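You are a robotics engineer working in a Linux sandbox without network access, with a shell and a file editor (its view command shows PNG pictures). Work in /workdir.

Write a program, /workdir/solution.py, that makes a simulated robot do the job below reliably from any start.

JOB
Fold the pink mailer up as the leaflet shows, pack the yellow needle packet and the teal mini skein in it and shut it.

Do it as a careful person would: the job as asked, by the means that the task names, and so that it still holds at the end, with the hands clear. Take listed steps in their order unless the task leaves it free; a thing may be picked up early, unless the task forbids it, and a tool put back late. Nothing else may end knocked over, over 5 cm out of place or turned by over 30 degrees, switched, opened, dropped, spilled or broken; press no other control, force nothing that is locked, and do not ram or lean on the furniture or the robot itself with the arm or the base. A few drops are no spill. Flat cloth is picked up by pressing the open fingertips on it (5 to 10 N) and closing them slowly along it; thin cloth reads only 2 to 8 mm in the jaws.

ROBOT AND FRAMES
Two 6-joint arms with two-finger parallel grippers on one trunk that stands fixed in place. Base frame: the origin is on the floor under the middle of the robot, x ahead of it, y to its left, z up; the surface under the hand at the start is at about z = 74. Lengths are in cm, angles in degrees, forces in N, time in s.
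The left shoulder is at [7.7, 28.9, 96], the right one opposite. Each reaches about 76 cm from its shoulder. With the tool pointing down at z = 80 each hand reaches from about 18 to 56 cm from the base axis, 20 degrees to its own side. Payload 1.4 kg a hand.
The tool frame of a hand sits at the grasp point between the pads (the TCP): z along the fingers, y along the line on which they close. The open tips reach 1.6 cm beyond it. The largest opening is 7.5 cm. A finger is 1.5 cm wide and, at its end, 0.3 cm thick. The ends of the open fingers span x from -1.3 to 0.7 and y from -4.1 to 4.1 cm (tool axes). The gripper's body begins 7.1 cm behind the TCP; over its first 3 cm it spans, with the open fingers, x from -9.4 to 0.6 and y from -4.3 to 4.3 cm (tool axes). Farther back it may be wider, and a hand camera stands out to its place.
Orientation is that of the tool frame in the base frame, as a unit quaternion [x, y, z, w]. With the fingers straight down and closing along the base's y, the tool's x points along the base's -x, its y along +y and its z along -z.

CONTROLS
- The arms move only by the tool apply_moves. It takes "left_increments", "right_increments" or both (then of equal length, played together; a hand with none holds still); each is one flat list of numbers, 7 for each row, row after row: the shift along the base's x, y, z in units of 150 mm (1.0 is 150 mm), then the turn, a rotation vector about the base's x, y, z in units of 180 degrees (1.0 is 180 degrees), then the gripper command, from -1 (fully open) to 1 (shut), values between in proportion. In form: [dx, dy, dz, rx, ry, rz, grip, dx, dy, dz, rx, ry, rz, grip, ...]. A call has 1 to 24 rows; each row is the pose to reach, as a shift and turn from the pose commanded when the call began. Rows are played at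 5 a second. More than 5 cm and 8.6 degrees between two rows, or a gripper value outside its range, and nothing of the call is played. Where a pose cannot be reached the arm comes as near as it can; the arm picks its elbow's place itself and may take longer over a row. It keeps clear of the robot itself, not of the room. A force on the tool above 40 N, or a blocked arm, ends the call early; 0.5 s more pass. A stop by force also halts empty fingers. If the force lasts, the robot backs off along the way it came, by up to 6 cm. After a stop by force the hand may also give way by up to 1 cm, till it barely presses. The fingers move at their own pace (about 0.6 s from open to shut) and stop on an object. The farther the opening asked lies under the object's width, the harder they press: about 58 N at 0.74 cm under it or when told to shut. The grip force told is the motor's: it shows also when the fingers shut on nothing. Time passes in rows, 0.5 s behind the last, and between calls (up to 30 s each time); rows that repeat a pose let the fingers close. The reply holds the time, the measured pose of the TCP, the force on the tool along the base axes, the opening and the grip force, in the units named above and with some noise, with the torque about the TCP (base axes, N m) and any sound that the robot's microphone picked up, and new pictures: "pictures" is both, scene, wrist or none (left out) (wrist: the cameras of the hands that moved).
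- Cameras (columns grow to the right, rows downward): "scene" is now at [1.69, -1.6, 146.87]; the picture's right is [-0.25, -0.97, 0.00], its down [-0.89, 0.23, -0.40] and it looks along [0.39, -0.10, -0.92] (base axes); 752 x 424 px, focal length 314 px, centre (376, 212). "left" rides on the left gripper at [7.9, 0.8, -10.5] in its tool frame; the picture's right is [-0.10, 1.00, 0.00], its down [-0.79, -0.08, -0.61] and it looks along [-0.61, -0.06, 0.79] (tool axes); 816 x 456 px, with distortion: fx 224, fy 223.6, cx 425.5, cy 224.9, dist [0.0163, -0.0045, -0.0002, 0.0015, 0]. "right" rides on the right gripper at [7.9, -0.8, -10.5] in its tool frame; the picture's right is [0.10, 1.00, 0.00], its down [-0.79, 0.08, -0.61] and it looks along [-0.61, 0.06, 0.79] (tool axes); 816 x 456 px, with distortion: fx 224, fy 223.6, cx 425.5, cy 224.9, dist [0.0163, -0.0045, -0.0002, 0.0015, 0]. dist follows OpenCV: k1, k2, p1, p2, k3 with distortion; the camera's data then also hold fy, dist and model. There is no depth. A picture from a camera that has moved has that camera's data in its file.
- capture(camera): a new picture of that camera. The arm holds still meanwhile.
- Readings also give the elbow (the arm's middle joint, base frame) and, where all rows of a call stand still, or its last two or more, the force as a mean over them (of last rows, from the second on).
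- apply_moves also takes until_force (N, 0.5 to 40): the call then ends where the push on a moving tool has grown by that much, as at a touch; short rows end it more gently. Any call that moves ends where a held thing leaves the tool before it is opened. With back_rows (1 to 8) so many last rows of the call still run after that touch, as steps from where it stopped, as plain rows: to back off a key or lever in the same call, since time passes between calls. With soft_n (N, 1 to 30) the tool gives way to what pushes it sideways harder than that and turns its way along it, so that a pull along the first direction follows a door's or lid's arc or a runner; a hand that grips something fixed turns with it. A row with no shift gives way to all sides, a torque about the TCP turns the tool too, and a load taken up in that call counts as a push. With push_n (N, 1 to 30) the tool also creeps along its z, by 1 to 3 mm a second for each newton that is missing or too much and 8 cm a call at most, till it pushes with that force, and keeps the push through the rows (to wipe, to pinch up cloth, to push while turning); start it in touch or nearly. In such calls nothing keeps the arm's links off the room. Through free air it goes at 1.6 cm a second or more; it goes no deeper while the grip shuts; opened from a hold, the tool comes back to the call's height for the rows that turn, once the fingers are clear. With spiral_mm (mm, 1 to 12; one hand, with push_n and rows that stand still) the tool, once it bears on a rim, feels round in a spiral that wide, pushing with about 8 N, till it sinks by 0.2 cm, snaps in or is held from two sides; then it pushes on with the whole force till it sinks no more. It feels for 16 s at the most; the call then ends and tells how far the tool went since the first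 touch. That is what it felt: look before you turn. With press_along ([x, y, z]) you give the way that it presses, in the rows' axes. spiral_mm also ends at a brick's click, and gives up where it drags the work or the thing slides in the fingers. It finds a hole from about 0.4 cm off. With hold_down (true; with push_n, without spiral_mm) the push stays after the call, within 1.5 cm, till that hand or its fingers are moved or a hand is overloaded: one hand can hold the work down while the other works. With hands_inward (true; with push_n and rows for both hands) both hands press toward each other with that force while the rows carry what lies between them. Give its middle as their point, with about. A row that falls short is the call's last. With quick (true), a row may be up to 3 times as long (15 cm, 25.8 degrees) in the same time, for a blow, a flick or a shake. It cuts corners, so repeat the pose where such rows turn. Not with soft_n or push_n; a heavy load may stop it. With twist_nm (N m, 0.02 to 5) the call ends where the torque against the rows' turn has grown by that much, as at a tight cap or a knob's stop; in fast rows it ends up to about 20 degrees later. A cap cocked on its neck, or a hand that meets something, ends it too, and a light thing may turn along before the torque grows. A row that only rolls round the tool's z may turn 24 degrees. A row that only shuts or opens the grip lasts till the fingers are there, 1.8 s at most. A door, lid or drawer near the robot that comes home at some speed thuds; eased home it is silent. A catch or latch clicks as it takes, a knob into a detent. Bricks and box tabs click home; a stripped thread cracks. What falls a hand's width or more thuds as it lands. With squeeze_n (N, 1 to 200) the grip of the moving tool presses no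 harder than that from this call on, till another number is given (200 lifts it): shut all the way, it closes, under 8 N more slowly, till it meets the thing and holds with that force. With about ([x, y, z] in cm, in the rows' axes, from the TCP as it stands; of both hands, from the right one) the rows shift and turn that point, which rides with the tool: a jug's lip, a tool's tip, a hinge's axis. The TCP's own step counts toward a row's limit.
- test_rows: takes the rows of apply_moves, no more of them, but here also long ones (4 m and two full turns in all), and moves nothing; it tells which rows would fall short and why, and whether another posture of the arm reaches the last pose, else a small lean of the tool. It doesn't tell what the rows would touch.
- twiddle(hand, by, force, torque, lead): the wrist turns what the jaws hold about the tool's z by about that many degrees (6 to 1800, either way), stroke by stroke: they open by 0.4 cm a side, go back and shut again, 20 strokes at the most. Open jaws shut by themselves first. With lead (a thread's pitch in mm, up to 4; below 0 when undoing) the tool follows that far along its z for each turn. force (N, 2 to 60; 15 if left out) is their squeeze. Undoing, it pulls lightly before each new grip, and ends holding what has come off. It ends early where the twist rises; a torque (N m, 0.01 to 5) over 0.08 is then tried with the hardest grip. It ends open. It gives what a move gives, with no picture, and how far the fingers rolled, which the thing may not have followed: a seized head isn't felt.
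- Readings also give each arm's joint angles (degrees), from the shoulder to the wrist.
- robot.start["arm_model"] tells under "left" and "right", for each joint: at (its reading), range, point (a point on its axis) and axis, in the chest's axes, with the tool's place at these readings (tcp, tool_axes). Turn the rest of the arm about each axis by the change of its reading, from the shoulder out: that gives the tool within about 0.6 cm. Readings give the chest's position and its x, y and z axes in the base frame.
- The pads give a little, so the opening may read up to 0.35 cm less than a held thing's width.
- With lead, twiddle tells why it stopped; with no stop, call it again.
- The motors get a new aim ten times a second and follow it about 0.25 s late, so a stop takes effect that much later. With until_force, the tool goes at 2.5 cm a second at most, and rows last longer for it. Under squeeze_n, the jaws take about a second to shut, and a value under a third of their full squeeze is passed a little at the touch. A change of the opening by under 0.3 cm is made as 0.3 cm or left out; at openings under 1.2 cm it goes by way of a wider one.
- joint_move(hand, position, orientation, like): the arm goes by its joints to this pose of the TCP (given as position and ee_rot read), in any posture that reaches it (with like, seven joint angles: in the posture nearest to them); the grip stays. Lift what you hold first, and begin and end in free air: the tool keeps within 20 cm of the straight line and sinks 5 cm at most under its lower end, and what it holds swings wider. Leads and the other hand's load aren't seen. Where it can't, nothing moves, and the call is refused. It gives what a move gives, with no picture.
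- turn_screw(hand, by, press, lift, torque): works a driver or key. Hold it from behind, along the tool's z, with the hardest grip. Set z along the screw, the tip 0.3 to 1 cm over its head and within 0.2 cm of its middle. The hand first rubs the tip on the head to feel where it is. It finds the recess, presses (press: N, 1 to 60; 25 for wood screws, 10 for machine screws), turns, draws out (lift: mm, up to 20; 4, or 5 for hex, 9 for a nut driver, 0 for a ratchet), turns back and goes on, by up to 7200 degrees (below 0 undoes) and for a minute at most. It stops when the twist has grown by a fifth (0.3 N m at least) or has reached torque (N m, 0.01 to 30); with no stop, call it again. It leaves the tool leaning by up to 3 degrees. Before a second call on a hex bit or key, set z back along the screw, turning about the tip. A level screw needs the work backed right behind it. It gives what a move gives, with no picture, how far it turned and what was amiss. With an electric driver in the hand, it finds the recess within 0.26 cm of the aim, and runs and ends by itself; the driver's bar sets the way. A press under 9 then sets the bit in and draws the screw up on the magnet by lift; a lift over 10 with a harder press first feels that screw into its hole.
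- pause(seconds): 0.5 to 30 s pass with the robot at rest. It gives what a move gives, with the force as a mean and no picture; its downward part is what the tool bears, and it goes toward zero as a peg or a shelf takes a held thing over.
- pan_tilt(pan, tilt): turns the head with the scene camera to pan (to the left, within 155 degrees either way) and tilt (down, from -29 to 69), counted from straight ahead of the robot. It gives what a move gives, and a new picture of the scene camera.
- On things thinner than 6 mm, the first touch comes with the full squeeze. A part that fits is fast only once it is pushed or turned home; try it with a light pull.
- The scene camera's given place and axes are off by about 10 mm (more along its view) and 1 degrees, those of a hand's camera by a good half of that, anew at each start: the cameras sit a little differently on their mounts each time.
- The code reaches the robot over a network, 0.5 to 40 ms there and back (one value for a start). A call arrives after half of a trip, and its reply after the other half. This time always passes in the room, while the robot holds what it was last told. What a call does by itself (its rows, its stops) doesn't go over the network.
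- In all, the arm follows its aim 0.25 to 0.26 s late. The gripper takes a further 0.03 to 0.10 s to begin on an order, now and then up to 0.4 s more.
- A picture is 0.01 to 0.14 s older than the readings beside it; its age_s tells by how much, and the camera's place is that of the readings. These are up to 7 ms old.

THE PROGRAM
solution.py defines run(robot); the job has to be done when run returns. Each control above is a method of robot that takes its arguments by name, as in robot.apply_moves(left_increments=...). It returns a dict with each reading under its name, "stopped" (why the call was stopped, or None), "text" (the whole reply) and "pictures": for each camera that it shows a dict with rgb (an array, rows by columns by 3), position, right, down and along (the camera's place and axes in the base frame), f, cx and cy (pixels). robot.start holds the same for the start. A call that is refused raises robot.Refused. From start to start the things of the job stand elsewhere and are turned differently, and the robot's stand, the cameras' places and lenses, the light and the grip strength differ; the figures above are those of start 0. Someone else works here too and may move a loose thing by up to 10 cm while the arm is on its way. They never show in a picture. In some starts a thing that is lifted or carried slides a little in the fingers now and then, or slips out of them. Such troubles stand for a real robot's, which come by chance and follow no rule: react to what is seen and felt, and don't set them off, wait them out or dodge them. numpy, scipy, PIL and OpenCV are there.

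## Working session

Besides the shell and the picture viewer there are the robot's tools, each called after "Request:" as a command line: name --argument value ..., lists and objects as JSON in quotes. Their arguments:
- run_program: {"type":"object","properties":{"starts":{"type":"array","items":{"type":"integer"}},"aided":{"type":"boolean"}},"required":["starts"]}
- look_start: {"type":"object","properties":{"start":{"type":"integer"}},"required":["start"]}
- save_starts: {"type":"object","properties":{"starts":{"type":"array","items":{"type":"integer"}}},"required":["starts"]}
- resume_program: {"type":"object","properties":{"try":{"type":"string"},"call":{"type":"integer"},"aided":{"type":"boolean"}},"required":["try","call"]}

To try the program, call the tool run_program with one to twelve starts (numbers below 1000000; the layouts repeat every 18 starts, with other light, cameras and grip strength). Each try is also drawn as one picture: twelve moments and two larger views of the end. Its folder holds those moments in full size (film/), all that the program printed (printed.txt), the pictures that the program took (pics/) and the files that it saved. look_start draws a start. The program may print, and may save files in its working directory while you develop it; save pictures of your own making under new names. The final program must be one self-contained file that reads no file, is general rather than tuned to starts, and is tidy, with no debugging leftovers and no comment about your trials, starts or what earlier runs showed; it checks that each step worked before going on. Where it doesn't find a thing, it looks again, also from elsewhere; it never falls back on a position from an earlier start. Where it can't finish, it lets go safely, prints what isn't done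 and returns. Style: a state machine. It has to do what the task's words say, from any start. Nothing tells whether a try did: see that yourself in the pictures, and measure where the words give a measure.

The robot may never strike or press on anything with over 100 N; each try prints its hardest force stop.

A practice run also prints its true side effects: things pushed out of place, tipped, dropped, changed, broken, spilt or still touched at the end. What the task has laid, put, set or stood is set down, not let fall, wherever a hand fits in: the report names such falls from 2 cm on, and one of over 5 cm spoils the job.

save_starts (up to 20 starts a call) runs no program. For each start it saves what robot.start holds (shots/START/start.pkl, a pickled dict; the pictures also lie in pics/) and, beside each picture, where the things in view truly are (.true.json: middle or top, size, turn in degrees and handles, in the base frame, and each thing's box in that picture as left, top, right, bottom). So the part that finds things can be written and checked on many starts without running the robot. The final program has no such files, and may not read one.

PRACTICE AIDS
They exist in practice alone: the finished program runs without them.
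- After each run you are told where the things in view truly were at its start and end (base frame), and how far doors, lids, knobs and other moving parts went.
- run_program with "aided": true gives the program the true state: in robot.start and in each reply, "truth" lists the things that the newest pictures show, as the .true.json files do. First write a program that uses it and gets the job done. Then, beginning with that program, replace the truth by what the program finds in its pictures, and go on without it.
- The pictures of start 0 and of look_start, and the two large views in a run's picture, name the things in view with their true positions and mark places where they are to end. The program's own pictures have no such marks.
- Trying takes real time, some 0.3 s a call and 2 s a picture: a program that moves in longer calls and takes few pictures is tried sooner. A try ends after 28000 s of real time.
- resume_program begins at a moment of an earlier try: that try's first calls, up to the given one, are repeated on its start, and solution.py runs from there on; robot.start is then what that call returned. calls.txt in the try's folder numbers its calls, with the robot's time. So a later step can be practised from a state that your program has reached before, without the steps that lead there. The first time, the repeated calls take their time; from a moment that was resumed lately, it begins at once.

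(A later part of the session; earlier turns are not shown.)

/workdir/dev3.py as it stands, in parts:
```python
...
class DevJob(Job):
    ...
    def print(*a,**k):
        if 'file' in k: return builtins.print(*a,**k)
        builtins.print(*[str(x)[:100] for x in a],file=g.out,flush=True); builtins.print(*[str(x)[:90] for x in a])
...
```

```bash
cd /workdir; cat sm.sh c.sh lg.sh; for s in 49 50 51 52 53 54; do echo "--- $s"; ./sm.sh 101_start$s; done
```

```text
#!/bin/bash
# sm.sh RUN...: only what is out of the ordinary (repeated states, troubles, BAD estimates), plus the last line
for d in $(for r in "$@"; do ls -d runs/$r*; done); do echo "#### $d"; python3 - $d/log.txt <<'P'
import sys,re,os
L=[re.sub(r' +',' ',re.sub(r' t=\d+','',l.rstrip())).replace('[ ','[') for l in open(sys.argv[1]) if not re.match(r' \d',l)]
B=[]
for l in L:
    if l.startswith('=='): B.append([l])
    elif B and not(l.startswith(' glance') or l.startswith(' calibrate')): B[-1].append(l)
key=lambda b:re.sub(r'^== \d+ ([^\[]*)\[.*',r'\1',b[0]).strip()
keys=[key(b) for b in B]; out=[]
for b,k in zip(B,keys):
    odd=os.environ.get('ALL') or keys.count(k)>1 and k!='align' or any(re.search('BAD|cut short|!|CRASH|Not done|Could not',l) for l in b[1:]) or b is B[-1]
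    if odd: out.append('\n'+' '.join(b).replace('== ','').replace(' review err',' ~').replace('the force on the tool passed its limit at','')[:int(os.environ.get('W',230))]+'\n')
    else: out.append(b[0].split()[1]+':'+k[:4]+k.partition(' ')[2][:1]+' ')
print(''.join(out).replace('\n\n','\n').strip())
P
done
#!/bin/bash
./lg.sh $1 $2 $3 | grep -v -e withdraw -e pinch_up -e in_step -e '^  !' | sed -E 's/ e\[/ [/; s/stopped in row ([0-9]+) \([a-z]+ hand\): the held[^|]*\|?/SLIP\1/; s/heard: //' | cut -c1-${W:-150}
#!/bin/bash
# lg.sh RUN [from to]: summary or the calls in a range
f=$(ls runs/$1*/log.txt | head -1)
if [ -z "$2" ]; then grep -v '^ [0-9]' $f | cut -c1-${W:-210}; else awk -v a=$2 -v b=$3 '/^ [0-9]/{n=$1} /^== [0-9]/{n=$2+.5} n>=a&&n<=b' $f | cut -c1-${W:-190}; fi
--- 49
#### runs/101_start49
0:expl 5:cali 49:parks 65:parkp 81:alig 94:alig 
107 lift_back [32.9 1. -93. ]   BAD ~[-0. -0.7 0.2] RW=23/17
137 set_back [33.2 0.8 -92. ] back=49 flap=-2 RW=17  BAD glance err[-0.1 -0.7 0.2] RW=23/17  ~[0. -0.6 -0.4]
154:rais 189:foldr 215:foldl 240:squa 252:liftr 270:rollr 307:liftl 324:rolll 360:bend 
384 bend_wing right [36.1 0.9 -90. ] front=90 back=91 lid=-8 flap=62 RW=16  BAD ~[0.2 -0.7 -0.2] RW=101/94
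406 bend_wing left [36.3 0.7 -90. ] front=90 back=89 lid=-11 flap=62 RW=94  BAD glance err[0.1 -0.7 0. ] RW=101/94  BAD glance err[0.1 -0.6 -0.8] RW=101/94  BAD ~[0.2 -0.8 0.2] RW=100/94 LW=101/94
431 pack skein [35.9 0.7 -90. ] front=90 back=89 lid=-11 flap=62 RW=94 LW=94  BAD glance err[0.2 -0.8 0.2] RW=100/94 LW=101/94  BAD ~[0.2 -0.8 0.2] LW=99/93
450 pack packet [35.9 0.7 -90. ] front=90 back=89 lid=-11 flap=62 RW=94 LW=93  BAD glance err[0.2 -0.8 0.2] LW=99/93  ~[0.2 -0.7 -0.7] RW=98/94
469:shut 
end 487 [35.3 0.9 -92. ] base=0 front=89 back=91 lid=91 flap=88 RFE=90 RBE=90 RO=90 RT=90 RI=90 RW=94 LFE=90 LBE=90 LO=90 LT=91 LI=89 LW=93 cpu=23
--- 50
#### runs/101_start50
0:expl 5:cali 49:parks 65:parkp 81:alig 94:alig 107:alig 120:lift 150:set_ 167:rais 202:foldr 227:foldl 250:squa 262:liftr 279:rollr 313:liftl 330:rolll 370:bend 394:bendr 
418 bend_wing left [36.1 0.9 -90. ] front=90 back=90 lid=-12 flap=63 RW=96  ~[-0.1 -0.8 -0.9]
443 bend_wing left [35.6 1.3 -86. ] front=90 back=91 flap=62 RW=96 LW=24  BAD ~[-0.1 -0.7 -0.5] LW=102/96
467 pack skein [36.6 0.5 -90. ] front=90 back=89 lid=-2 flap=62 RW=96 LW=96  BAD glance err[-0.1 -0.7 -0.5] LW=102/96  BAD ~[-0.1 -0.8 0.1] LW=100/95
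486 pack packet [37.1 0.5 -89. ] front=90 back=89 lid=-2 flap=64 RW=96 LW=95  BAD glance err[-0.1 -0.7 0.1] LW=100/95  ~[-0. -0.7 0.2]
505:shut 
end 520 [36.6 1. -91. ] base=0 front=89 back=91 lid=91 flap=88 RFE=90 RBE=90 RO=90 RT=89 RI=90 RW=96 LFE=90 LBE=90 LO=90 LT=91 LI=88 LW=95 cpu=25
--- 51
#### runs/101_start51
0:expl 5:cali 49:parks 
65 park packet [46.5 -0.2 -119. ]  park packet was cut short: the packet is not in the jaws  ~[0. -0.7 -0.9]
78 park packet [46.5 -0.2 -119. ]   ~[0. -0.7 -0.9]
94:alig 107:alig 120:lift 150:set_ 167:rais 203:foldr 229:foldl 254:squa 266:liftr 283:rollr 319:liftl 336:rolll 374:bend 398:bendr 420:bendl 443:packs 
462 pack packet [36.2 0.5 -89. ] front=90 back=89 lid=-6 flap=61 RW=94 LW=93 pack packet was cut short: stopped in row 15 (right hand): the held thing left the tool; the commanded pose is now the measured  ~[0.3 -0.6 -1.1]
481:searp 
492 pack packet [36.2 0.5 -89. ] front=90 back=89 lid=-6 flap=61 RW=94 LW=93  ~[0.3 -0.6 -1.2]
510:shut 
end 525 [35.7 0.4 -92. ] base=0 front=89 back=91 lid=91 flap=88 RFE=90 RBE=90 RO=90 RT=90 RI=89 RW=94 LFE=90 LBE=90 LO=90 LT=90 LI=89 LW=93 cpu=25
--- 52
#### runs/101_start52
0:expl 5:cali 49:parks 65:alig 78:alig 91:lift 122:set_ 139:rais 174:foldr 200:foldl 225:squa 237:liftr 254:rollr 296:liftl 313:rolll 351:bend 375:bendr 397:bendl 420:packs 439:packp 
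458 shut [36.7 -0.2 -90. ] front=90 back=89 lid=-5 flap=60 RW=94 LW=92  BAD ~[-0.1 0.3 0.4] flap=85/91 packet[2.5 0.5 5. ] Done: the mailer is folded, packed and shut.
end 474 [35.7 0. -91. ] base=0 front=89 back=91 lid=89 flap=91 RFE=90 RBE=90 RO=90 RT=89 RI=90 RW=94 LFE=90 LBE=90 LO=90 LT=91 LI=89 LW=92 cpu=23
--- 53
#### runs/101_start53
0:expl 5:cali 49:parks 65:alig 78:alig 91:lift 123:set_ 
140 raise_front [43.8 1. -89. ] front=1 back=82 flap=-1 RFE=1 RT=1 RW=16 LBE=-1 raise_front was cut short: stopped in row 1 (right hand):  40 N (the readings are from  ~[0.2 -0.9 -0.6]
158 raise_front [44.6 1.2 -89. ] back=79 flap=-1 RFE=1 RW=16 LBE=-1  ~[0.2 -0.8 -0.7]
193:foldr 218:foldl 244:squa 256:liftr 273:rollr 309:liftl 326:rolll 367:bend 391:bendr 413:bendl 438:packs 457:packp 
475 shut [37. 0.9 -88. ] front=90 back=89 lid=-2 flap=62 RW=94 LW=94  BAD ~[0.3 -0.9 -0.8] flap=85/91 packet[2.4 -0.6 -3. ] Done: the mailer is folded, packed and shut.
end 491 [36. 0.9 -89. ] base=0 front=89 back=91 lid=88 flap=91 RFE=90 RBE=90 RO=90 RT=89 RI=90 RW=94 LFE=90 LBE=90 LO=90 LT=90 LI=89 LW=94 cpu=24
--- 54
#### runs/101_start54
0:expl 5:cali 49:parks 65:parkp 81:alig 94:lift 125:set_ 142:rais 177:foldr 203:foldl 228:squa 240:liftr 
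259 roll_side right [43.8 -0.6 -89. ] front=86 back=92 RFE=86 RBE=84 RT=-1 RI=16 RW=15 LFE=84 LBE=85 roll_side right was cut short: stopped in row 5 (left hand):  40 N (the readings are from  ~[0.8 0.6 0.4] RT=58/47 RI=48/57
287 roll_side right [43.5 -0.2 -94. ] front=85 back=82 RFE=86 RBE=84 RO=50 RT=47 RI=57 RW=15 LFE=84 LBE=84  ~[0.9 0.6 0.2]
321:liftl 338:rolll 374:bend 398:bendr 420:bendl 443:packs 462:packp 481:shut 
end 496 [35.5 -0.5 -93. ] base=0 front=89 back=91 lid=91 flap=88 RFE=90 RBE=90 RO=90 RT=89 RI=90 RW=95 LFE=90 LBE=90 LO=90 LT=91 LI=88 LW=95 cpu=25
```

View /workdir/runs/101_start53/film.png

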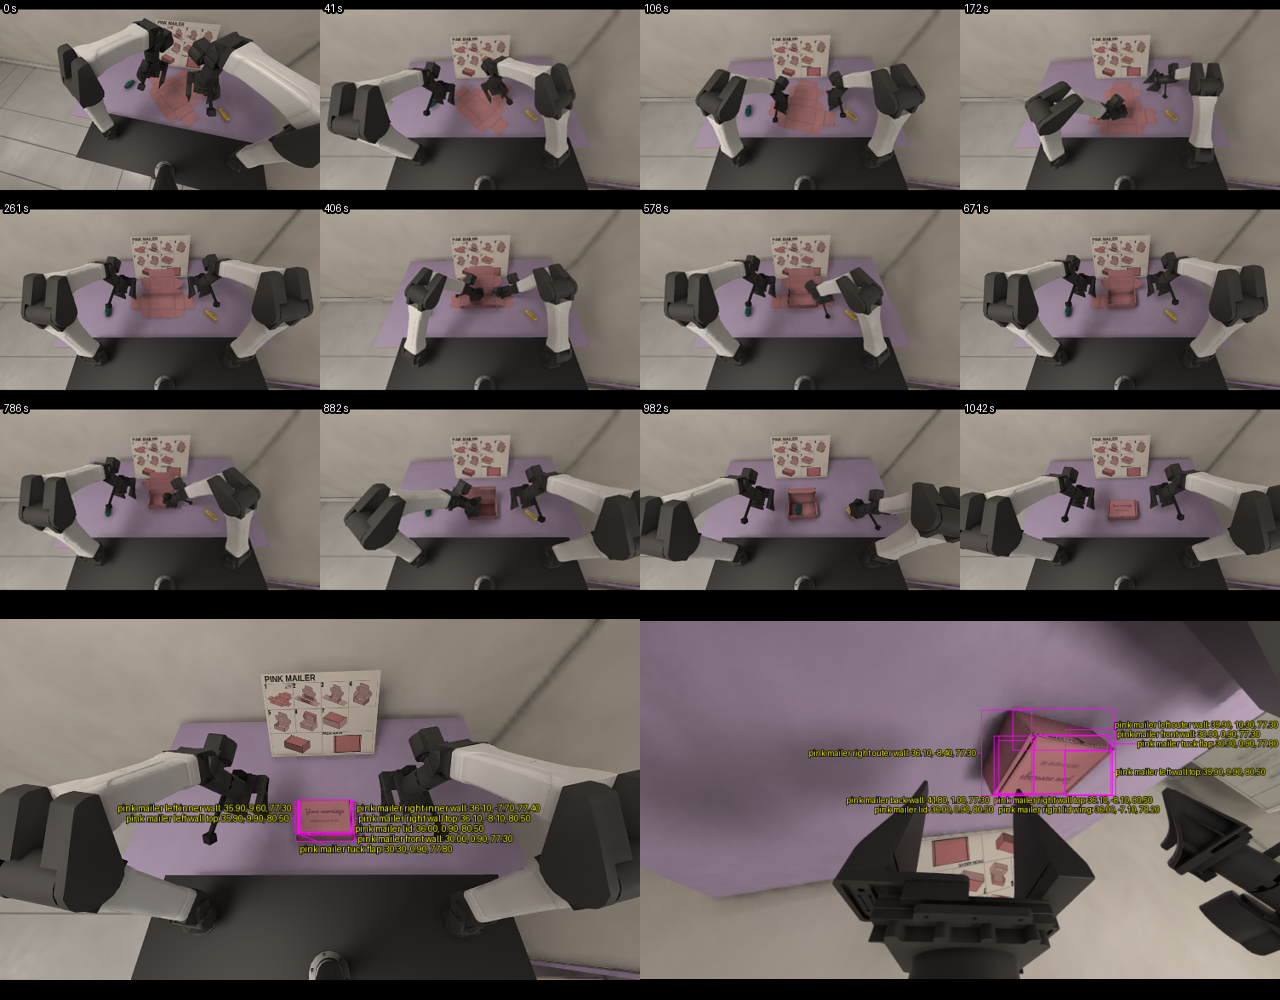

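```bash
cd /workdir; echo 53 shut; ./lg.sh 101_start53 475 491; echo 52; ./lg.sh 101_start52 458 474; echo 51; ./lg.sh 101_start51 462 510
```

```text
53 shut
== 475 shut [ 37.    0.9 -88. ] front=90 back=89 lid=-2 flap=62 RW=94 LW=94 t=997
 476 shut:13 R[-0.3 3.2 22.3] e[-0.3 0.6 -0.3] f[0 -4 -2] w7.2 
 glance err[ 0.5 -0.8 -0.3] 
 479 shut:15 R[0. 0.4 16.9] e[0. -0.2 -0.2] f[-1 3 2] w7.2 lid=7 flap=101 
 480 shut:16 R[0. -2.3 12.9] e[0. 1.9 6.7] f[0 1 3] w5.0 [36.3 0.9 -88. ] back=91 lid=22 flap=125 
 481 shut:16 R[0.1 -4.3 6.9] e[0.1 -0.1 0.7] f[2 -2 4] w4.7 [36. 0.9 -88. ] lid=60 flap=133 
 482 shut:16 R[0.1 -4.4 5.9] e[0.1 -0.2 -0.3] f[-1 1 3] w4.7 lid=67 
 483 push_lid_home:2 R[0.2 -0.7 6.8] e[0.2 0.4 -0. ] f[1 1 5] w7.5 [36.1 1. -89. ] lid=88 flap=92 
 484 push_lid_home:3 
 485 push_lid_home:4 R[-0. -0.9 11.8] e[-0. 0.2 0.2] f[0 0 -1] w7.5 
 486 withdraw:4 L[-19.2 -4.7 14. ] e[-0.1 -0.2 -0. ] f[0 -1 0] w7.5 
 487 withdraw:4 R[19. -5.3 14. ] e[0.2 0.3 -0. ] f[0 -2 0] w7.5 
 BAD review err[ 0.3 -0.9 -0.8] flap=85/91 packet[ 2.4 -0.6 -3. ]
Done: the mailer is folded, packed and shut.
== end 491 [ 36.    0.9 -89. ] base=0 front=89 back=91 lid=88 flap=91 RFE=90 RBE=90 RO=90 RT=89 RI=90 RW=94 LFE=90 LBE=90 LO=90 LT=90 LI=89 LW=94 t=1042 cpu=24
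52
== 458 shut [ 36.7  -0.2 -90. ] front=90 back=89 lid=-5 flap=60 RW=94 LW=92 t=969
 459 shut:13 R[-0.2 3.9 23. ] e[-0.2 0.3 0.1] f[0 -1 0] w7.1 
 glance err[0. 0.3 0.3] 
 462 shut:15 R[0. 1.4 17.1] e[0. 0. -0.3] f[2 -3 2] w7.2 lid=2 flap=102 
 463 shut:16 R[-0.1 -2.2 12.8] e[-0.1 2. 6.7] f[1 2 2] w4.9 [36.2 -0.1 -90. ] back=91 lid=24 flap=124 
 464 shut:16 R[0.1 -4.3 6.9] e[0.1 -0. 0.7] f[1 -2 5] w4.6 lid=62 flap=132 
 465 shut:16 R[0.1 -4.4 5.9] e[0.1 -0.1 -0.3] f[1 -1 3] w4.6 lid=68 
 466 push_lid_home:2 R[0.1 -0.7 6.8] e[0.1 0.4 -0.1] f[0 1 4] w7.5 [35.8 0.1 -91. ] front=89 lid=88 flap=91 
 467 push_lid_home:3 
 468 push_lid_home:4 R[-0.1 -0.9 11.7] e[-0.1 0.2 0.1] f[0 0 0] w7.5 
 469 withdraw:4 L[-19.1 -5.1 13.9] e[-0. -0.2 -0.1] f[0 -1 -1] w7.5 
 470 withdraw:4 R[18.9 -4.9 13.9] e[-0. 0.2 -0.1] f[0 -1 -1] w7.5 
 BAD review err[-0.1 0.3 0.4] flap=85/91 packet[2.5 0.5 5. ]
Done: the mailer is folded, packed and shut.
== end 474 [ 35.7   0.  -91. ] base=0 front=89 back=91 lid=89 flap=91 RFE=90 RBE=90 RO=90 RT=89 RI=90 RW=94 LFE=90 LBE=90 LO=90 LT=91 LI=89 LW=92 t=1014 cpu=23
51
== 462 pack packet [ 36.2   0.5 -89. ] front=90 back=89 lid=-6 flap=61 RW=94 LW=93 t=976
 463 take:6 R[37.4 0.7 6.9] e[-0.1 -0.1 -0.1] f[0 -1 2] w6.5 
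 466 take:14 R[37.7 0.3 0.5] e[-0.2 -0.4 -0.3] f[-1 -1 1] w6.5 
 467 take:15 R[37.7 0.6 0.5] e[-0.2 -0.1 -0.3] f[0 -1 2] w2.3 
 468 take:19 R[37.9 1.2 2.5] e[-0. 0.5 0.2] f[-1 0 0] w2.3 
 glance err[ 0.3 -0.5 -1.2] 
 471 pack:16 R[15.9 -1.8 7.4] e[13.4 -2.2 0.4] f[-1 1 -1] w0.0 stopped in row 15 (right hand): the held thing left the tool; the comm
pack packet was cut short: stopped in row 15 (right hand): the held thing left the tool; the commanded pose is now the measured
 472 back_off:5 L[-20.6 -5.6 21.8] e[0. 0.2 0.1] f[0 1 -1] w7.5 
 473 back_off:5 R[15.8 -4.1 14.8] e[-0.2 0.3 0.1] f[0 1 -1] w1.5 
 474 withdraw:4 L[-19.1 -5.7 14. ] e[-0.1 -0.6 0. ] f[0 1 0] w7.5 
 475 withdraw:4 R[19.2 -4.5 13.9] e[0.2 0.4 -0.1] f[0 -1 0] w7.5 
 476 get_in_step:5 
 477 get_in_step:5 
 review err[ 0.3 -0.6 -1.1] 
== 481 search packet [ 36.2   0.5 -89. ] front=90 back=89 lid=-6 flap=61 RW=94 LW=93 t=1004
 482 search:3 L[-40.2 -8.5 26.4] e[-0.1 0.2 0. ] f[0 -2 0] w7.5 R[40. -8.3 26.3] e[0.1 0.2 -0.1] f[0 -1 -1] w7.5 
 487 withdraw:4 L[-19. -5.4 13.8] e[-0. -0.4 -0.2] f[-1 0 1] w7.5 
 488 withdraw:4 R[19.3 -5.4 13.9] e[0.3 -0.5 -0.1] f[-1 0 1] w7.5 
 review err[ 0.3 -0.5 -1.1] 
== 492 pack packet [ 36.2   0.5 -89. ] front=90 back=89 lid=-6 flap=61 RW=94 LW=93 t=1016
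 493 take:6 R[17.4 0.7 6.8] e[0.1 -0.2 -0.2] f[1 0 1] w6.4 
 496 take:14 R[17.1 0.8 0.6] e[0.2 -0.4 -0.2] f[0 1 2] w6.4 
 497 take:15 R[17. 1. 0.6] e[0. -0.2 -0.2] f[0 0 0] w2.3 
 498 take:19 R[16.7 1.7 2.5] e[-0.3 0.5 0.2] f[0 1 -2] w2.3 
 glance err[ 0.3 -0.5 -1.2] 
 501 pack:16 R[2.6 0.3 7. ] e[0.1 -0.1 0. ] f[1 -1 0] w2.3 
 502 pack:18 R[2.7 0.1 1. ] e[0.2 -0.3 -0.1] f[-1 0 1] w2.3 
 503 pack:28 R[2.7 0.1 0.9] e[0.2 -0.3 -0.2] f[0 -1 1] w3.7 
 504 pack:29 R[14.1 -3.6 11.8] e[0.1 -0.1 -0.2] f[-1 1 0] w3.7 
 505 withdraw:4 L[-18.9 -4.9 13.9] e[0.1 0.2 -0.1] f[0 -2 0] w7.5 
 506 withdraw:4 R[19.1 -4.5 13.9] e[0.1 0.4 -0.1] f[1 -1 0] w7.5 
 review err[ 0.3 -0.6 -1.2] 
```

```bash
cd /workdir; echo 53 front; ./lg.sh 101_start53 140 158; echo 54; ./lg.sh 101_start54 259 287; echo 50; ./lg.sh 101_start50 418 443; echo 51;  ./lg.sh 101_start51 65 78
```

```text
53 front
== 140 raise_front [ 43.8   1.  -89. ] front=1 back=82 flap=-1 RFE=1 RT=1 RW=16 LBE=-1 t=261
 141 raise_front:19 R[9.8 -7.7 10.1] e[-0.2 0.3 0.1] f[1 -2 -1] w7.5 
 142 pinch_up:11 R[6.4 -5.9 2.4] e[0.4 -0.7 -0.3] f[-1 0 0] w7.5 back=81 
 glance err[ 0. -0.7 -0.8] 
 145 pinch_up:13 R[6.2 -5.4 0.5] e[0.2 -0.2 -0.2] f[1 0 1] w7.5 
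 146 bear_down:4 R[6.6 -6. -0.1] e[0.6 -0.8 -0.5] f[2 -3 26] w7.5 
 147 bear_down:4 R[6.6 -6. -0.1] e[0.6 -0.8 -0.5] f[1 -2 25] w7.5 
 148 pinch_up:18 R[6.2 -5.6 0.4] e[0.2 -0.5 -0. ] f[2 -1 9] w7.2 stopped in row 1 (right hand): the force on the tool passed its limit 
raise_front was cut short: stopped in row 1 (right hand): the force on the tool passed its limit at 40 N (the readings are from
 149 back_off:5 L[-20.4 -5.5 21.7] e[0. 0.1 0. ] f[0 0 -1] w7.5 
 150 back_off:5 R[8.4 -9.7 7.5] e[0.2 -0.4 -0.4] f[-1 0 -1] w7.5 [44.6 1.2 -89. ] front=0 back=79 
 151 withdraw:4 L[-19.1 -5.4 13.9] e[-0.1 -0.5 -0.1] f[1 -1 0] w7.5 
 152 withdraw:4 R[19.5 -5.5 13.6] e[0.5 -0.5 -0.4] f[2 -2 0] w7.5 
 153 get_in_step:5 
 154 get_in_step:5 
 review err[ 0.2 -0.9 -0.6] 
54
== 259 roll_side right [ 43.8  -0.6 -89. ] front=86 back=92 RFE=86 RBE=84 RT=-1 RI=16 RW=15 LFE=84 LBE=85 t=556
 260 hold_base:5 L[-3. 0.6 1.9] e[-0. 0.1 -0.1] f[-1 -1 0] w0.0 back=82 
 261 hold_base:7 L[-3. 0.4 0.6] e[-0. -0.1 -0.1] f[-1 0 5] w0.0 
 262 bear_down:4 L[-3.1 0.1 0.3] e[-0.1 -0.4 -0.2] f[-3 -2 22] w0.0 
 263 bear_down:4 L[-3.1 0.1 0.3] e[-0.1 -0.4 -0.3] f[-2 -2 19] w0.0 
 264 bear_down:4 L[-3.1 0.1 0.3] e[-0.1 -0.4 -0.4] f[-2 -2 17] w0.0 
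 265 scoop_side:10 R[23.4 -0.2 4.4] e[0.1 0.3 -0.4] f[0 -1 -1] w0.0 
 glance err[ 0.5 0.5 -0. ] 
 268 feel_table:2 R[23.6 -0.1 0.1] e[0.3 0.4 -0.7] f[0 -2 3] w0.0 
 269 scoop_side:13 R[20.2 -0.8 5.1] e[-0.2 -0.3 -0. ] f[1 2 -1] w0.0 RO=12 RT=6 RI=25 
 270 scoop_side:14 R[8.7 -1.2 8.7] e[-0.2 -0.7 -0.4] f[2 -2 1] w7.5 RFE=90 RBE=90 RO=90 RI=23 
 271 scoop_side:17 R[6. -0.8 6.4] e[-0.2 -0.3 -0.2] f[-1 0 3] w6.6 RBE=93 RT=68 RI=36 
 272 roll_side:12 R[6.3 -0.8 4.8] e[0.2 -0.3 -0.3] f[0 -2 4] w5.6 RFE=89 RBE=89 RO=88 RT=80 RI=54 
 273 roll_side:13 RT=82 RI=56 
 274 roll_side:14 R[6.3 0.8 2.9] e[-0.2 -0.4 -0.4] f[-2 -2 1] w3.7 RI=70 
 275 press_tabs:15 R[7.9 -4. 7.4] e[0.1 -0.7 -0.5] f[-1 -3 4] w3.7 RI=73 tab[592 92]
 276 press_tabs:16 R[8.9 -3.7 7.5] e[-0.1 -0.4 -0.1] f[2 -2 2] w0.9 [44.1 -0.6 -88. ] RO=90 RT=68 RI=112 stopped in row 5 (left hand): the force on the tool passed its limit a | tab[868 36]
roll_side right was cut short: stopped in row 5 (left hand): the force on the tool passed its limit at 40 N (the readings are from 
 277 back_off:5 R[8.8 -0.7 8.2] e[-0.1 0.2 -0. ] f[0 1 0] w2.4 [43.5 -0.2 -94. ] back=82 RFE=86 RBE=84 RO=56 RT=48 RI=59 
 278 withdraw:4 R[19.1 -4.5 13.9] e[0.2 0.8 -0.1] f[0 -1 0] w7.5 RI=57 
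 279 withdraw:4 L[-3.4 -0.7 4.6] e[-0.4 -0.4 -0.4] f[1 1 1] w0.0 
 280 withdraw:4 L[-8.4 -0.8 10.6] e[-0.3 -0. -0.4] f[0 -1 -1] w0.0 
 281 withdraw:4 L[-19.4 -4.7 13.8] e[-0.3 -0.1 -0.2] f[0 0 -1] w7.5 RO=50 
 282 get_in_step:5 
 283 get_in_step:5 
 review err[0.8 0.6 0.4] RT=58/47 RI=48/57
50
== 418 bend_wing left [ 36.1   0.9 -90. ] front=90 back=90 lid=-12 flap=63 RW=96 t=892
 419 hold_tray:5 R[2.6 -5.9 9.9] e[0. 0. -0.1] f[2 0 0] w4.0 
 glance err[-0.2 -0.7 -0.2] 
 422 hold_tray:7 R[2.8 -6.3 3. ] e[0.2 -0.4 -0.2] f[0 0 1] w4.0 
 423 hold_tray:8 R[2.7 -6.1 3. ] e[0.1 -0.2 -0.2] f[1 -1 2] w0.2 
 424 hold_tray:13 R[2.9 -6.2 2.9] e[0.3 -0.3 -0.3] f[-2 0 11] w0.2 [35.9 1. -89. ] 
 425 bend_wing:14 L[-16.5 9.5 11.6] e[-0.2 0.2 -0.2] f[0 -1 0] w1.3 r7.8 a-21 s5.8
 glance err[-0.3 -0.6 -1.1] 
 430 bend_wing:16 L[-11.7 8.7 10.2] e[-0.1 -0.2 -0.1] f[-1 3 -2] w1.3 r3.4 a-37 s4.2
 431 bend_wing:17 L[-5.4 6.2 11. ] e[-0.8 0.7 -0.2] f[-2 0 1] w3.9 [35.6 1. -88. ] t1 front=91 back=91 lid=5 LW=24 r3.6 a-177 s4.9
 432 bend_wing:17 L[-4.7 5.7 11.1] e[-0.1 0.1 -0.1] f[-2 1 0] w1.8 [35.6 1. -88. ] t1 lid=4 r4.4 a-174 s4.6
 433 bend_wing:18 [35.6 1.1 -88. ] t1 r4.5 a-174 s4.7
 434 bend_wing:19 L[-9.1 3.8 11.8] e[0.1 0.7 0.2] f[-1 2 1] w6.8 [35.1 1.5 -86. ] t1 lid=7 r0.6 a179 s5.4
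 435 bend_wing:20 L[-16.7 4.4 13.9] e[0.1 0.8 -0.1] f[1 -2 0] w6.8 lid=2 r7.1 a-5 s7.4
 436 withdraw:4 L[-18.8 -4.6 14.3] e[0.2 0.4 0.3] f[-1 0 -1] w7.4 [35.3 1.4 -87. ] 
 437 withdraw:4 R[2.7 -5.8 3.1] e[-0.1 -0.2 -0.1] f[0 1 0] w4.0 
 438 withdraw:4 R[2.2 -5.4 10.2] e[-0.6 0.2 0.2] f[0 0 0] w4.0 
 439 withdraw:4 R[18.9 -4.7 13.9] e[-0.1 0.2 -0.1] f[0 -1 0] w7.5 [35.6 1.3 -86. ] lid=-0 
 review err[-0.1 -0.8 -0.9] 
51
== 65 park packet [  46.5   -0.2 -119. ]  t=95
 66 take:6 R[29.6 6. 7. ] e[0.2 -0.4 0. ] f[-1 2 -1] w6.5 
 69 take:14 R[29.4 6.5 0.8] e[0.1 -0.1 -0. ] f[1 0 1] w6.5 
 70 take:15 R[29.4 6.8 0.7] e[0.1 0.2 -0.1] f[0 0 0] w0.0 
park packet was cut short: the packet is not in the jaws
 71 back_off:5 L[-15.2 -14.9 21.9] e[-0.2 0.3 0.1] f[1 1 0] w7.5 
 72 back_off:5 R[30.4 6.3 8.6] e[-0. 0.3 0.2] f[-2 -1 -1] w1.5 
 73 withdraw:4 L[-13.8 -14.2 13.9] e[0.2 -0.4 -0.1] f[-1 0 1] w7.5 
 74 withdraw:4 R[19.1 5.4 14.1] e[0.1 0.3 0.1] f[1 -1 0] w7.5 
 review err[ 0. -0.7 -0.9] 
```

```bash
cd /workdir; ls runs/101_start53/pics | head -20; ls runs/101_start53/film; ls v | head -50
```

```text
000_left.json
000_left.png
000_right.json
000_right.png
000_scene.json
000_scene.png
002_scene.json
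002_scene.png
003_scene.json
003_scene.png
009_left.json
009_left.png
013_left.json
013_left.png
017_left.json
017_left.png
020_left.json
020_left.png
024_left.json
024_left.png
00_0s.png
01_41s.png
02_106s.png
03_172s.png
04_261s.png
05_406s.png
06_578s.png
07_671s.png
08_786s.png
09_882s.png
10_982s.png
11_1042s.png
a.png
b.png
scenes0.png
scenes1.png
scenes2.png
sk.png
```

```bash
cd /workdir; cat lib3.py; cat pp.py
```

```text
from lib2 import *

# ---------------------------------------------------------------- moving

TIP = np.array([0.1, 0., 1.6])
HAND_CORNERS = np.array([[x, y, z] for x, z in ((.6, -6.3), (-9.4, -6.3), (-9.4, -9.5), (10.4, -10.4), (10.4, -13.3))
                         for y in ((-1.5, 1.5) if x > 1 else (-4.3, 4.3))])
FRICTION = np.array([.06, .3, .3, .65, .55, .8])
STIFFNESS = np.array([240., 380., 380., 15., 15., 13.])


class Trouble(Exception):
    """A step of the job cannot be done as planned."""


def attitude(yaw=0., inward=0., ahead=0.):
    """The right hand's orientation in the mailer frame: turned about itself (0: camera to the front,
    90: camera outward), then with the tips leaning inward, then with the tips leaning toward the lid."""
    return turn(0, ahead) @ turn(1, inward) @ turn(2, 90 + yaw) @ DOWN


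def fingertip(finger, width):
    """The end of the right hand's inner (1) or outer (-1) finger, in the tool frame."""
    return TIP + [0, finger * (width / 2 + .15), 0]


def clears_stand(side, q):
    """Whether the hand keeps off the robot's own stand at these joint readings."""
    p, R = forward(side, q)
    x, _, z = (p + HAND_CORNERS @ R.T).T
    return np.all((x > 17) | (z > 89.5))


class Pose:
    """A true pose of the TCP in the base frame, the opening, and the force that a point of the hand shall exert."""

    def __init__(self, p, R, width=None, force=None, tip=TIP):
        self.p, self.R, self.width, self.tip = np.array(p, float), R, width, tip
        self.force = np.zeros(3) if force is None else np.array(force, float)

    def toward(self, other, part):
        return Pose(self.p + part * (other.p - self.p), spin(part * between(self.R, other.R)) @ self.R,
                    self.width + part * (other.width - self.width), self.force + part * (other.force - self.force),
                    self.tip + part * (other.tip - self.tip))

    def moved(self, shift=(0, 0, 0), width=None, force=None):
        return Pose(self.p + shift, self.R, width, force, self.tip)


class Arm:
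    """What one arm was last told, and how its joints' friction is being made up for."""

    def __init__(self, side, reading):
        self.sent = read_pose(reading, side)
        self.joints = inverse(side, *self.sent)
        self.lead, self.in_step = np.zeros(6), True
        self.aim = Pose(*self.sent, reading[side + '_grip_width'])


class Rig:
    """The robot, driven in true poses: readings and commands pass through the belief's calibration."""

    def __init__(self, robot):
        self.robot, self.reading, self.belief = robot, robot.start, Belief()
        self.arms, self.gains, self.swaying = {side: Arm(side, robot.start) for side in SIGN}, {}, False

    def call(self, control, **arguments):
        try:
            reply = getattr(self.robot, control)(**arguments)
        except self.robot.Refused as refusal:
            raise Trouble(str(refusal)) from refusal
        if 'left_position' in reply:
            self.reading = reply
        self.swaying = control in ('apply_moves', 'joint_move')
        return reply

    def view(self, camera):
        if self.swaying:
            self.wait(1.5)
        picture = self.call('capture', camera=camera)['pictures'][camera]
        if camera not in self.gains:
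            self.gains[camera] = white_balance(picture['rgb'])
        return View(camera, picture, self.reading, self.gains[camera])

    def wait(self, seconds):
        self.call('pause', seconds=seconds)

    def joints_read(self, side):
        q = inverse(side, *read_pose(self.reading, side))
        return np.delete(self.reading[side + '_joint angles'], 2) if q is None else q

    def joints_for(self, side, pose):
        q = inverse(side, pose.p - self.belief.x[Belief.SHIFT[side]], pose.R)
        return None if q is None else q - self.belief.x[Belief.OFFSETS[side]]

    def pose_at(self, side, q):
        p, R = forward(side, q + self.belief.x[Belief.OFFSETS[side]])
        return Pose(p + self.belief.x[Belief.SHIFT[side]], R)

    def pose(self, side):
        return self.pose_at(side, self.joints_read(side))

    def on(self, side, point, R, width=None, force=(0, 0, 0), tip=TIP):
        """The pose that puts a hand's tip on a point of the mailer frame; for the left hand all is mirrored."""
        origin, frame = self.belief.frame()
        frame, mirror = frame * [-SIGN[side], 1, 1], np.array([1, -SIGN[side], 1])
        return Pose(origin + frame @ (point - R @ tip), frame @ R * mirror, width, frame @ force, tip * mirror)

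    def joints_near(self, side, pose):
        """Joint angles for the pose, leant about its tip as little as it takes to stay in reach and off the stand."""
        axes = unit(np.cross(pose.p - [6, 30 * SIGN[side], 0], [0, 0, 1])), np.array([0, 1., 0])
        for lean, axis in itertools.product(np.arange(0, 16, .5), axes):
            R = spin(lean * axis) @ pose.R
            q = self.joints_for(side, Pose(pose.p + (pose.R - R) @ pose.tip, R))
            if q is not None and q[2] > 32 and clears_stand(side, q):
                return q
        raise Trouble(f'the {side} arm cannot reach {np.round(pose.p)}')

    def command(self, side, pose):
        """The pose to send so that the arm gets to this true pose in spite of friction, and exerts its force."""
        arm, q = self.arms[side], self.joints_near(side, pose)
        if pose.force[2] > -8:
            arm.lead = np.clip(arm.lead + 8 * (q - arm.joints), -FRICTION, FRICTION)
        arm.joints, arm.aim = q, pose
        p, R, points, axes = chain(side, q)
        torque = np.cross(axes, p + R @ pose.tip - points) @ pose.force / 100
        q = q + arm.lead + np.degrees(torque / STIFFNESS)
        return forward(side, np.clip(q, JOINT_LOW + .5, JOINT_HIGH - .5))

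    def move(self, step=3., squeeze=None, carrying=False, **paths):
        """Plays the hands' lists of poses together, at so many cm a row."""
        paths = {side: path if isinstance(path, list) else [path] for side, path in paths.items()}
        rows = []
        for k in range(max(map(len, paths.values()))):
            legs, count = {}, 1
            for side, path in paths.items():
                start, goal = self.arms[side].aim, path[min(k, len(path) - 1)]
                goal = Pose(goal.p, goal.R, start.width if goal.width is None else goal.width, goal.force, goal.tip)
                legs[side] = start, goal
                count = max(count, np.linalg.norm(goal.p - start.p) / step, abs(goal.width - start.width) / (2 * step),
                            np.linalg.norm(goal.force - start.force) / min(3., 6. * step),
                            np.linalg.norm(between(start.R, goal.R)) / min(7., 6. * step),
                            abs(self.joints_near(side, goal) - self.arms[side].joints)[2] / (3.3 * step))
            count = int(np.ceil(count - 1e-6))
            for j in range(1, count + 1):
                poses = {side: start.toward(goal, j / count) for side, (start, goal) in legs.items()}
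                rows.append({side: Pose(*self.command(side, pose), pose.width) for side, pose in poses.items()})
        self.play(rows, squeeze, carrying)

    def short_rows(self, rows, gently):
        """The rows, with more between them where a step would be too long."""
        last, short = {side: Pose(*self.arms[side].sent, row.width) for side, row in rows[0].items()}, []
        for row in rows:
            shift, angle = (.25, 1.2) if gently and not short else (4.8, 8.4)
            count = int(max(max(np.linalg.norm(row[s].p - last[s].p) / shift,
                                np.linalg.norm(between(last[s].R, row[s].R)) / angle) for s in row)) + 1
            short += [{s: last[s].toward(row[s], j / count) for s in row} for j in range(1, count + 1)]
            last = row
        return short

    def play(self, rows, squeeze, carrying):
        """Sends the rows. Card that slides out from between the fingers ends a call, but not the move."""
        stops, stopped = 0, None
        while rows:
            rows, arguments = self.short_rows(rows, bool(stopped)), {'squeeze_n': squeeze} if squeeze else {}
            batch, rows = rows[:24], rows[24:]
            for side in batch[0]:
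                p, R = self.arms[side].sent
                arguments[side + '_increments'] = [
                    float(value) for row in batch for value in
                    (*(row[side].p - p) / 15, *between(R, row[side].R) / 180, np.clip(1 - row[side].width / 3.75, -1, 1))]
            reply = self.call('apply_moves', **arguments)
            stopped = reply['stopped'] or ''.join(re.findall('.*out of reach.*', reply['text']))
            for side, row in batch[-1].items():
                self.arms[side].sent = row.p, row.R
            if stopped:
                for arm in self.arms.values():
                    arm.in_step = False
                stops, slid, number = stops + 1, 'left the tool' in stopped, re.search(r'row (\d+)', stopped)
                if carrying or not slid or stops > 8:
                    for side in SIGN:
                        self.forget_command(side)
                    raise Trouble(stopped)
                holding = {side: Pose(*arm.sent, arm.aim.width) for side, arm in self.arms.items()}
                rows = [{**holding, **row} for row in batch[int(number[1]) - 1 if number else 0:] + rows]
                for side, arm in self.arms.items():
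                    arm.sent = read_pose(self.reading, side)

    def forget_command(self, side):
        """Takes up the arm where it stands, after a move that ended early."""
        arm, width = self.arms[side], self.arms[side].aim.width
        arm.sent, arm.joints, arm.aim = read_pose(self.reading, side), self.joints_read(side), self.pose(side)
        arm.lead, arm.aim.width = np.zeros(6), width

    def get_in_step(self, side):
        """After a stop the robot's own command is not known exactly: tells it anew, in free air."""
        arm = self.arms[side]
        if not arm.in_step:
            p, R = arm.sent
            self.call('joint_move', hand=side, position=p.tolist(), orientation=Rot.from_matrix(R).as_quat().tolist(),
                      like=list(self.reading[side + '_joint angles']))
            arm.in_step = True

    def miss(self, side):
        now, aim = self.pose(side), self.arms[side].aim
        return now.p + now.R @ TIP - aim.p - aim.R @ TIP
# helpers for offline work on a run's data.pkl
import pickle,glob,json,os
from job import *
np.set_printoptions(precision=1,suppress=True,linewidth=200)
class Run:
    def __init__(s,name):
        s.dir=glob.glob(f'runs/{name}*')[0]; s.__dict__.update(pickle.load(open(s.dir+'/data.pkl','rb'))); s.files=None
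    def rgb(s,k):
        if s.files is None:
            f=s.dir+'/keys.pkl'
            if not os.path.exists(f): pickle.dump({int(cv2.imread(p)[::7,::7].sum()):p for p in glob.glob(s.dir+'/pics/*.png')},open(f,'wb'))
            s.files=pickle.load(open(f,'rb'))
        return cv2.imread(s.files[s.shots[k]['key']])[...,::-1].copy()
    def view(s,k):
        h=s.shots[k]; return View(h['camera'],dict(h['pic'],rgb=s.rgb(k)),h['reading'],s.looks[-1]['gains'][h['camera']])
    def belief(s,look,truth=False):
        B=Belief(); B.x,B.cov=look['x'].copy(),look['cov'].copy()
        if truth: B.x=look['after'].copy(); B.x[B.ANGLES]=s.shots[look['last']-1]['tang']
        return B
def overlay(view,B,scale=1,draw=True):
    im=cv2.resize(view.rgb,None,fx=scale,fy=scale,interpolation=cv2.INTER_CUBIC); eye,axes=B.eye(view); A=B.x[B.ANGLES]
    pts,mid,out,face=rim_points(eye,A); vis=cast(eye,pts,*fold(A)).min(0)>.985; px=view.project(pts,eye,axes)
    if draw:
        for p in px[vis&view.sees(pts,eye,axes)]: cv2.circle(im,tuple(np.round(((p+.5)*scale-.5)*8).astype(int).tolist()),6,(0,255,0),-1,cv2.LINE_AA,3)
    return im,px
def crop(view,B,size=460,draw=True,pad=10):
    _,px=overlay(view,B); lo=np.maximum(px.min(0)-pad,0); hi=np.minimum(px.max(0)+pad,view.rgb.shape[1::-1]); sc=size/max(hi-lo)
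    im=overlay(view,B,sc,draw)[0]; a,b=(lo*sc).astype(int),(hi*sc).astype(int); im=im[a[1]:b[1],a[0]:b[0]][:size,:size]
    out=np.zeros((size,size,3),'u1'); out[:im.shape[0],:im.shape[1]]=im; return out
def sheet(tiles,cols,path='v/a.png'):
    tiles=list(tiles)
    while len(tiles)%cols: tiles.append(tiles[0]*0)
    cv2.imwrite(path,np.vstack([np.hstack(tiles[i:i+cols]) for i in range(0,len(tiles),cols)])[...,::-1])
```

```bash
cd /workdir; python3 - <<'P'
import cv2,glob
f=sorted(glob.glob('runs/101_start53/pics/*scene.png'))
im=cv2.imread(f[1]); print(f[1],im.shape)
im=cv2.imread('runs/101_start53/film/11_1042s.png'); print(im.shape)
h,w=im.shape[:2]
c=im[int(h*.12):int(h*.42),int(w*.39):int(w*.62)]
cv2.imwrite('v/a.png',cv2.resize(c,None,fx=900/c.shape[1],fy=900/c.shape[1],interpolation=cv2.INTER_CUBIC))
P
grep -n -A45 '^def item_faces' lib2.py lib1.py | head -120; grep -n -B1 -A6 '^ITEMS' lib*.py
```

```text
runs/101_start53/pics/002_scene.png (424, 752, 3)
(400, 640, 3)
lib2.py:120:def item_faces(name, place):
lib2.py-121-    """Polygons that together cover the item, lying at x, y with a yaw: a box's faces, or a barrel's sections."""
lib2.py-122-    if name == 'skein':
lib2.py-123-        section = np.array([(x, r * s, 0) for s in (1, -1) for x, r in ((-1, .6), (-.4, 1), (.4, 1), (1, .6))[::s]])
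lib2.py-124-        faces = [section @ turn(0, angle) for angle in range(0, 180, 30)]
lib2.py-125-    else:
lib2.py-126-        ring = np.array([[-1, -1], [1, -1], [1, 1], [-1, 1]])
lib2.py-127-        faces = [np.insert(ring, axis, sign, 1) for axis in range(3) for sign in (-1, 1)]
lib2.py-128-    middle = np.array([place[0], place[1], TABLE + ITEMS[name][2] / 2])
lib2.py-129-    return [middle + (face * ITEMS[name] / 2) @ turn(2, place[2]).T for face in faces]
lib2.py-130-
lib2.py-131-
lib2.py-132-def item_support(name, place, sights):
lib2.py-133-    faces = item_faces(name, place)
lib2.py-134-    return sum(view.support(name, faces, eye, axes, faces[0][0]) for view, eye, axes in sights)
lib2.py-135-
lib2.py-136-
lib2.py-137-def find_item(name, sights):
lib2.py-138-    """The item's x, y and yaw from (view, eye, axes) triples; None if no view shows it."""
lib2.py-139-    places = []
lib2.py-140-    for view, eye, axes in sights:
lib2.py-141-        plan = view.plan(view.colours[name], eye, axes, ITEMS[name][2] / 2)
lib2.py-142-        peak = np.unravel_index(cv2.GaussianBlur(plan, (0, 0), 5).argmax(), plan.shape)
lib2.py-143-        blob = (plan > .5) & (np.hypot(PLAN_X - PLAN_X[peak], PLAN_Y - PLAN_Y[peak]) < 9)
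lib2.py-144-        if blob.sum() > 1.3 * ITEMS[name][0] * ITEMS[name][1]:
lib2.py-145-            places += [np.array([PLAN_X[blob].mean(), PLAN_Y[blob].mean(), yaw]) for yaw in range(-90, 90, 15)]
lib2.py-146-    if not places:
lib2.py-147-        return None
lib2.py-148-
lib2.py-149-    def score(place):
lib2.py-150-        return item_support(name, place, sights)
lib2.py-151-
lib2.py-152-    x, y, yaw = climb(score, max(places, key=score), np.diag([.2, .2, 2.]))[1]
lib2.py-153-    return np.array([x, y, (yaw + 90) % 180 - 90])
lib2.py-154-
lib2.py-155-
lib2.py-156-def best_offset(score, response, steps):
lib2.py-157-    """Where along each line the response peaks, nearest to where the score is highest."""
lib2.py-158-    row, k = np.arange(len(score)), np.clip(score.argmax(1), 1, len(steps) - 2)
lib2.py-159-    for _ in range(3):
lib2.py-160-        k = k + (response[row, k + 1] > response[row, k]) - 1 * (response[row, k - 1] > response[row, k])
lib2.py-161-        k = np.clip(k, 1, len(steps) - 2)
lib2.py-162-    a, b, c = response[row, k - 1], response[row, k], response[row, k + 1]
lib2.py-163-    return steps[k] + .5 * np.clip((a - c) / (2 * np.minimum(a - 2 * b + c, -1e-6)), -1, 1)
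lib2.py-164-
lib2.py-165-
lib2.py-7-TABLE_TINT = np.array([.14, 0., .16])
lib2.py:8:ITEMS = {'skein': np.array([8.4, 3.3, 3.3]), 'packet': np.array([8.5, 2.4, 1.7])}
lib2.py-9-PLAN_X, PLAN_Y = np.meshgrid(np.arange(0, 90, .5), np.arange(-70, 70, .5), indexing='ij')
lib2.py-10-
lib2.py-11-
lib2.py-12-def pick(image, pixels):
lib2.py-13-    pixels = np.atleast_2d(pixels).astype('f4')
lib2.py-14-    flat = pixels.reshape(len(pixels), -1, 2)
```

View /workdir/v/a.png

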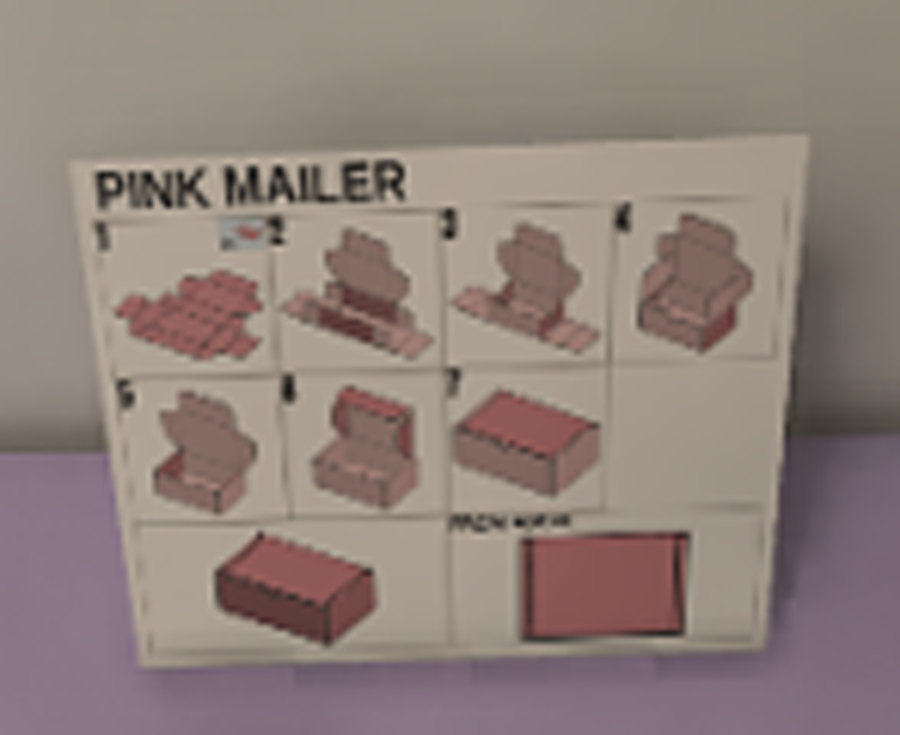

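```bash
cd /workdir; for d in runs/0[6-9]*_start* runs/1*_start*; do [ -f $d/log.txt ] || continue; n=$(grep -c '^== [0-9]* \(pack\|park\)' $d/log.txt); [ $n -gt 0 ] || continue; echo -n "$(basename $d):$n "; grep -E '^ [0-9]+ (pack|take|set_down):.*(left the tool)' $d/log.txt | cut -c1-110 | sed 's/^/\n   /'; grep -E '^(pack|park).*cut short' $d/log.txt | grep -v 'left the tool' | cut -c1-90| sed 's/^/\n   /'; done
```

```text
064_start0:4 064_start1:2 064_start2:2 064_start3:2 067_start1:3 
   park packet was cut short: the packet is not in the jaws
067_start2:2 067_start3:3 067_start4:1 069_start1:3 069_start2:2 069_start3:4 069_start4:2 073_start10:5 
   park skein was cut short: the skein is no longer where it was
073_start4:2 073_start5:2 073_start7:4 073_start8:2 073_start9:3 
   park skein was cut short: the skein is no longer where it was

   park skein was cut short: the skein is no longer where it was
078_start4:4 078_start5:4 078_start8:4 078_start9:3 079_start20:4 
   park packet was cut short: the packet is not in the jaws
079_start24:1 079_start29:5 
   park packet was cut short: the packet is not in the jaws
079_start30:1 079_start31:4 083_start30:6 
    497 pack:16 R[21.1 0.7 2.3] e[18.6 0.3 -4.7] f[-1 0 -1] w0.7 stopped in row 11 (right hand): the held thing l

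   pack skein was cut short: left hand out of reach, approached as far as the arm can: row 13

   pack skein was cut short: left hand out of reach, approached as far as the arm can: row 13
083_start32:5 
   pack packet was cut short: the packet is not in the jaws
083_start33:4 083_start34:4 
    429 pack:16 R[20.2 -0.3 2.2] e[17.7 -0.7 -4.8] f[0 0 -1] w0.0 stopped in row 14 (right hand): the held thing 
083_start35:3 085_start36:4 085_start37:4 085_start38:4 085_start39:5 
   pack packet was cut short: the packet is no longer where it was
087_start40:2 
   park packet was cut short: the packet is not in the jaws
087_start42:1 089_start39:1 090_start39:4 
   pack packet was cut short: the packet is no longer where it was

   park skein was cut short: the skein is no longer where it was

   park packet was cut short: no hand gets at the packet
094_start43:4 094_start44:4 094_start45:3 094_start46:4 094_start47:4 094_start48:3 101_start49:4 101_start50:4 101_start51:6 
    471 pack:16 R[15.9 -1.8 7.4] e[13.4 -2.2 0.4] f[-1 1 -1] w0.0 stopped in row 15 (right hand): the held thing 

   park packet was cut short: the packet is not in the jaws
101_start52:3 101_start53:3 101_start54:4 
```

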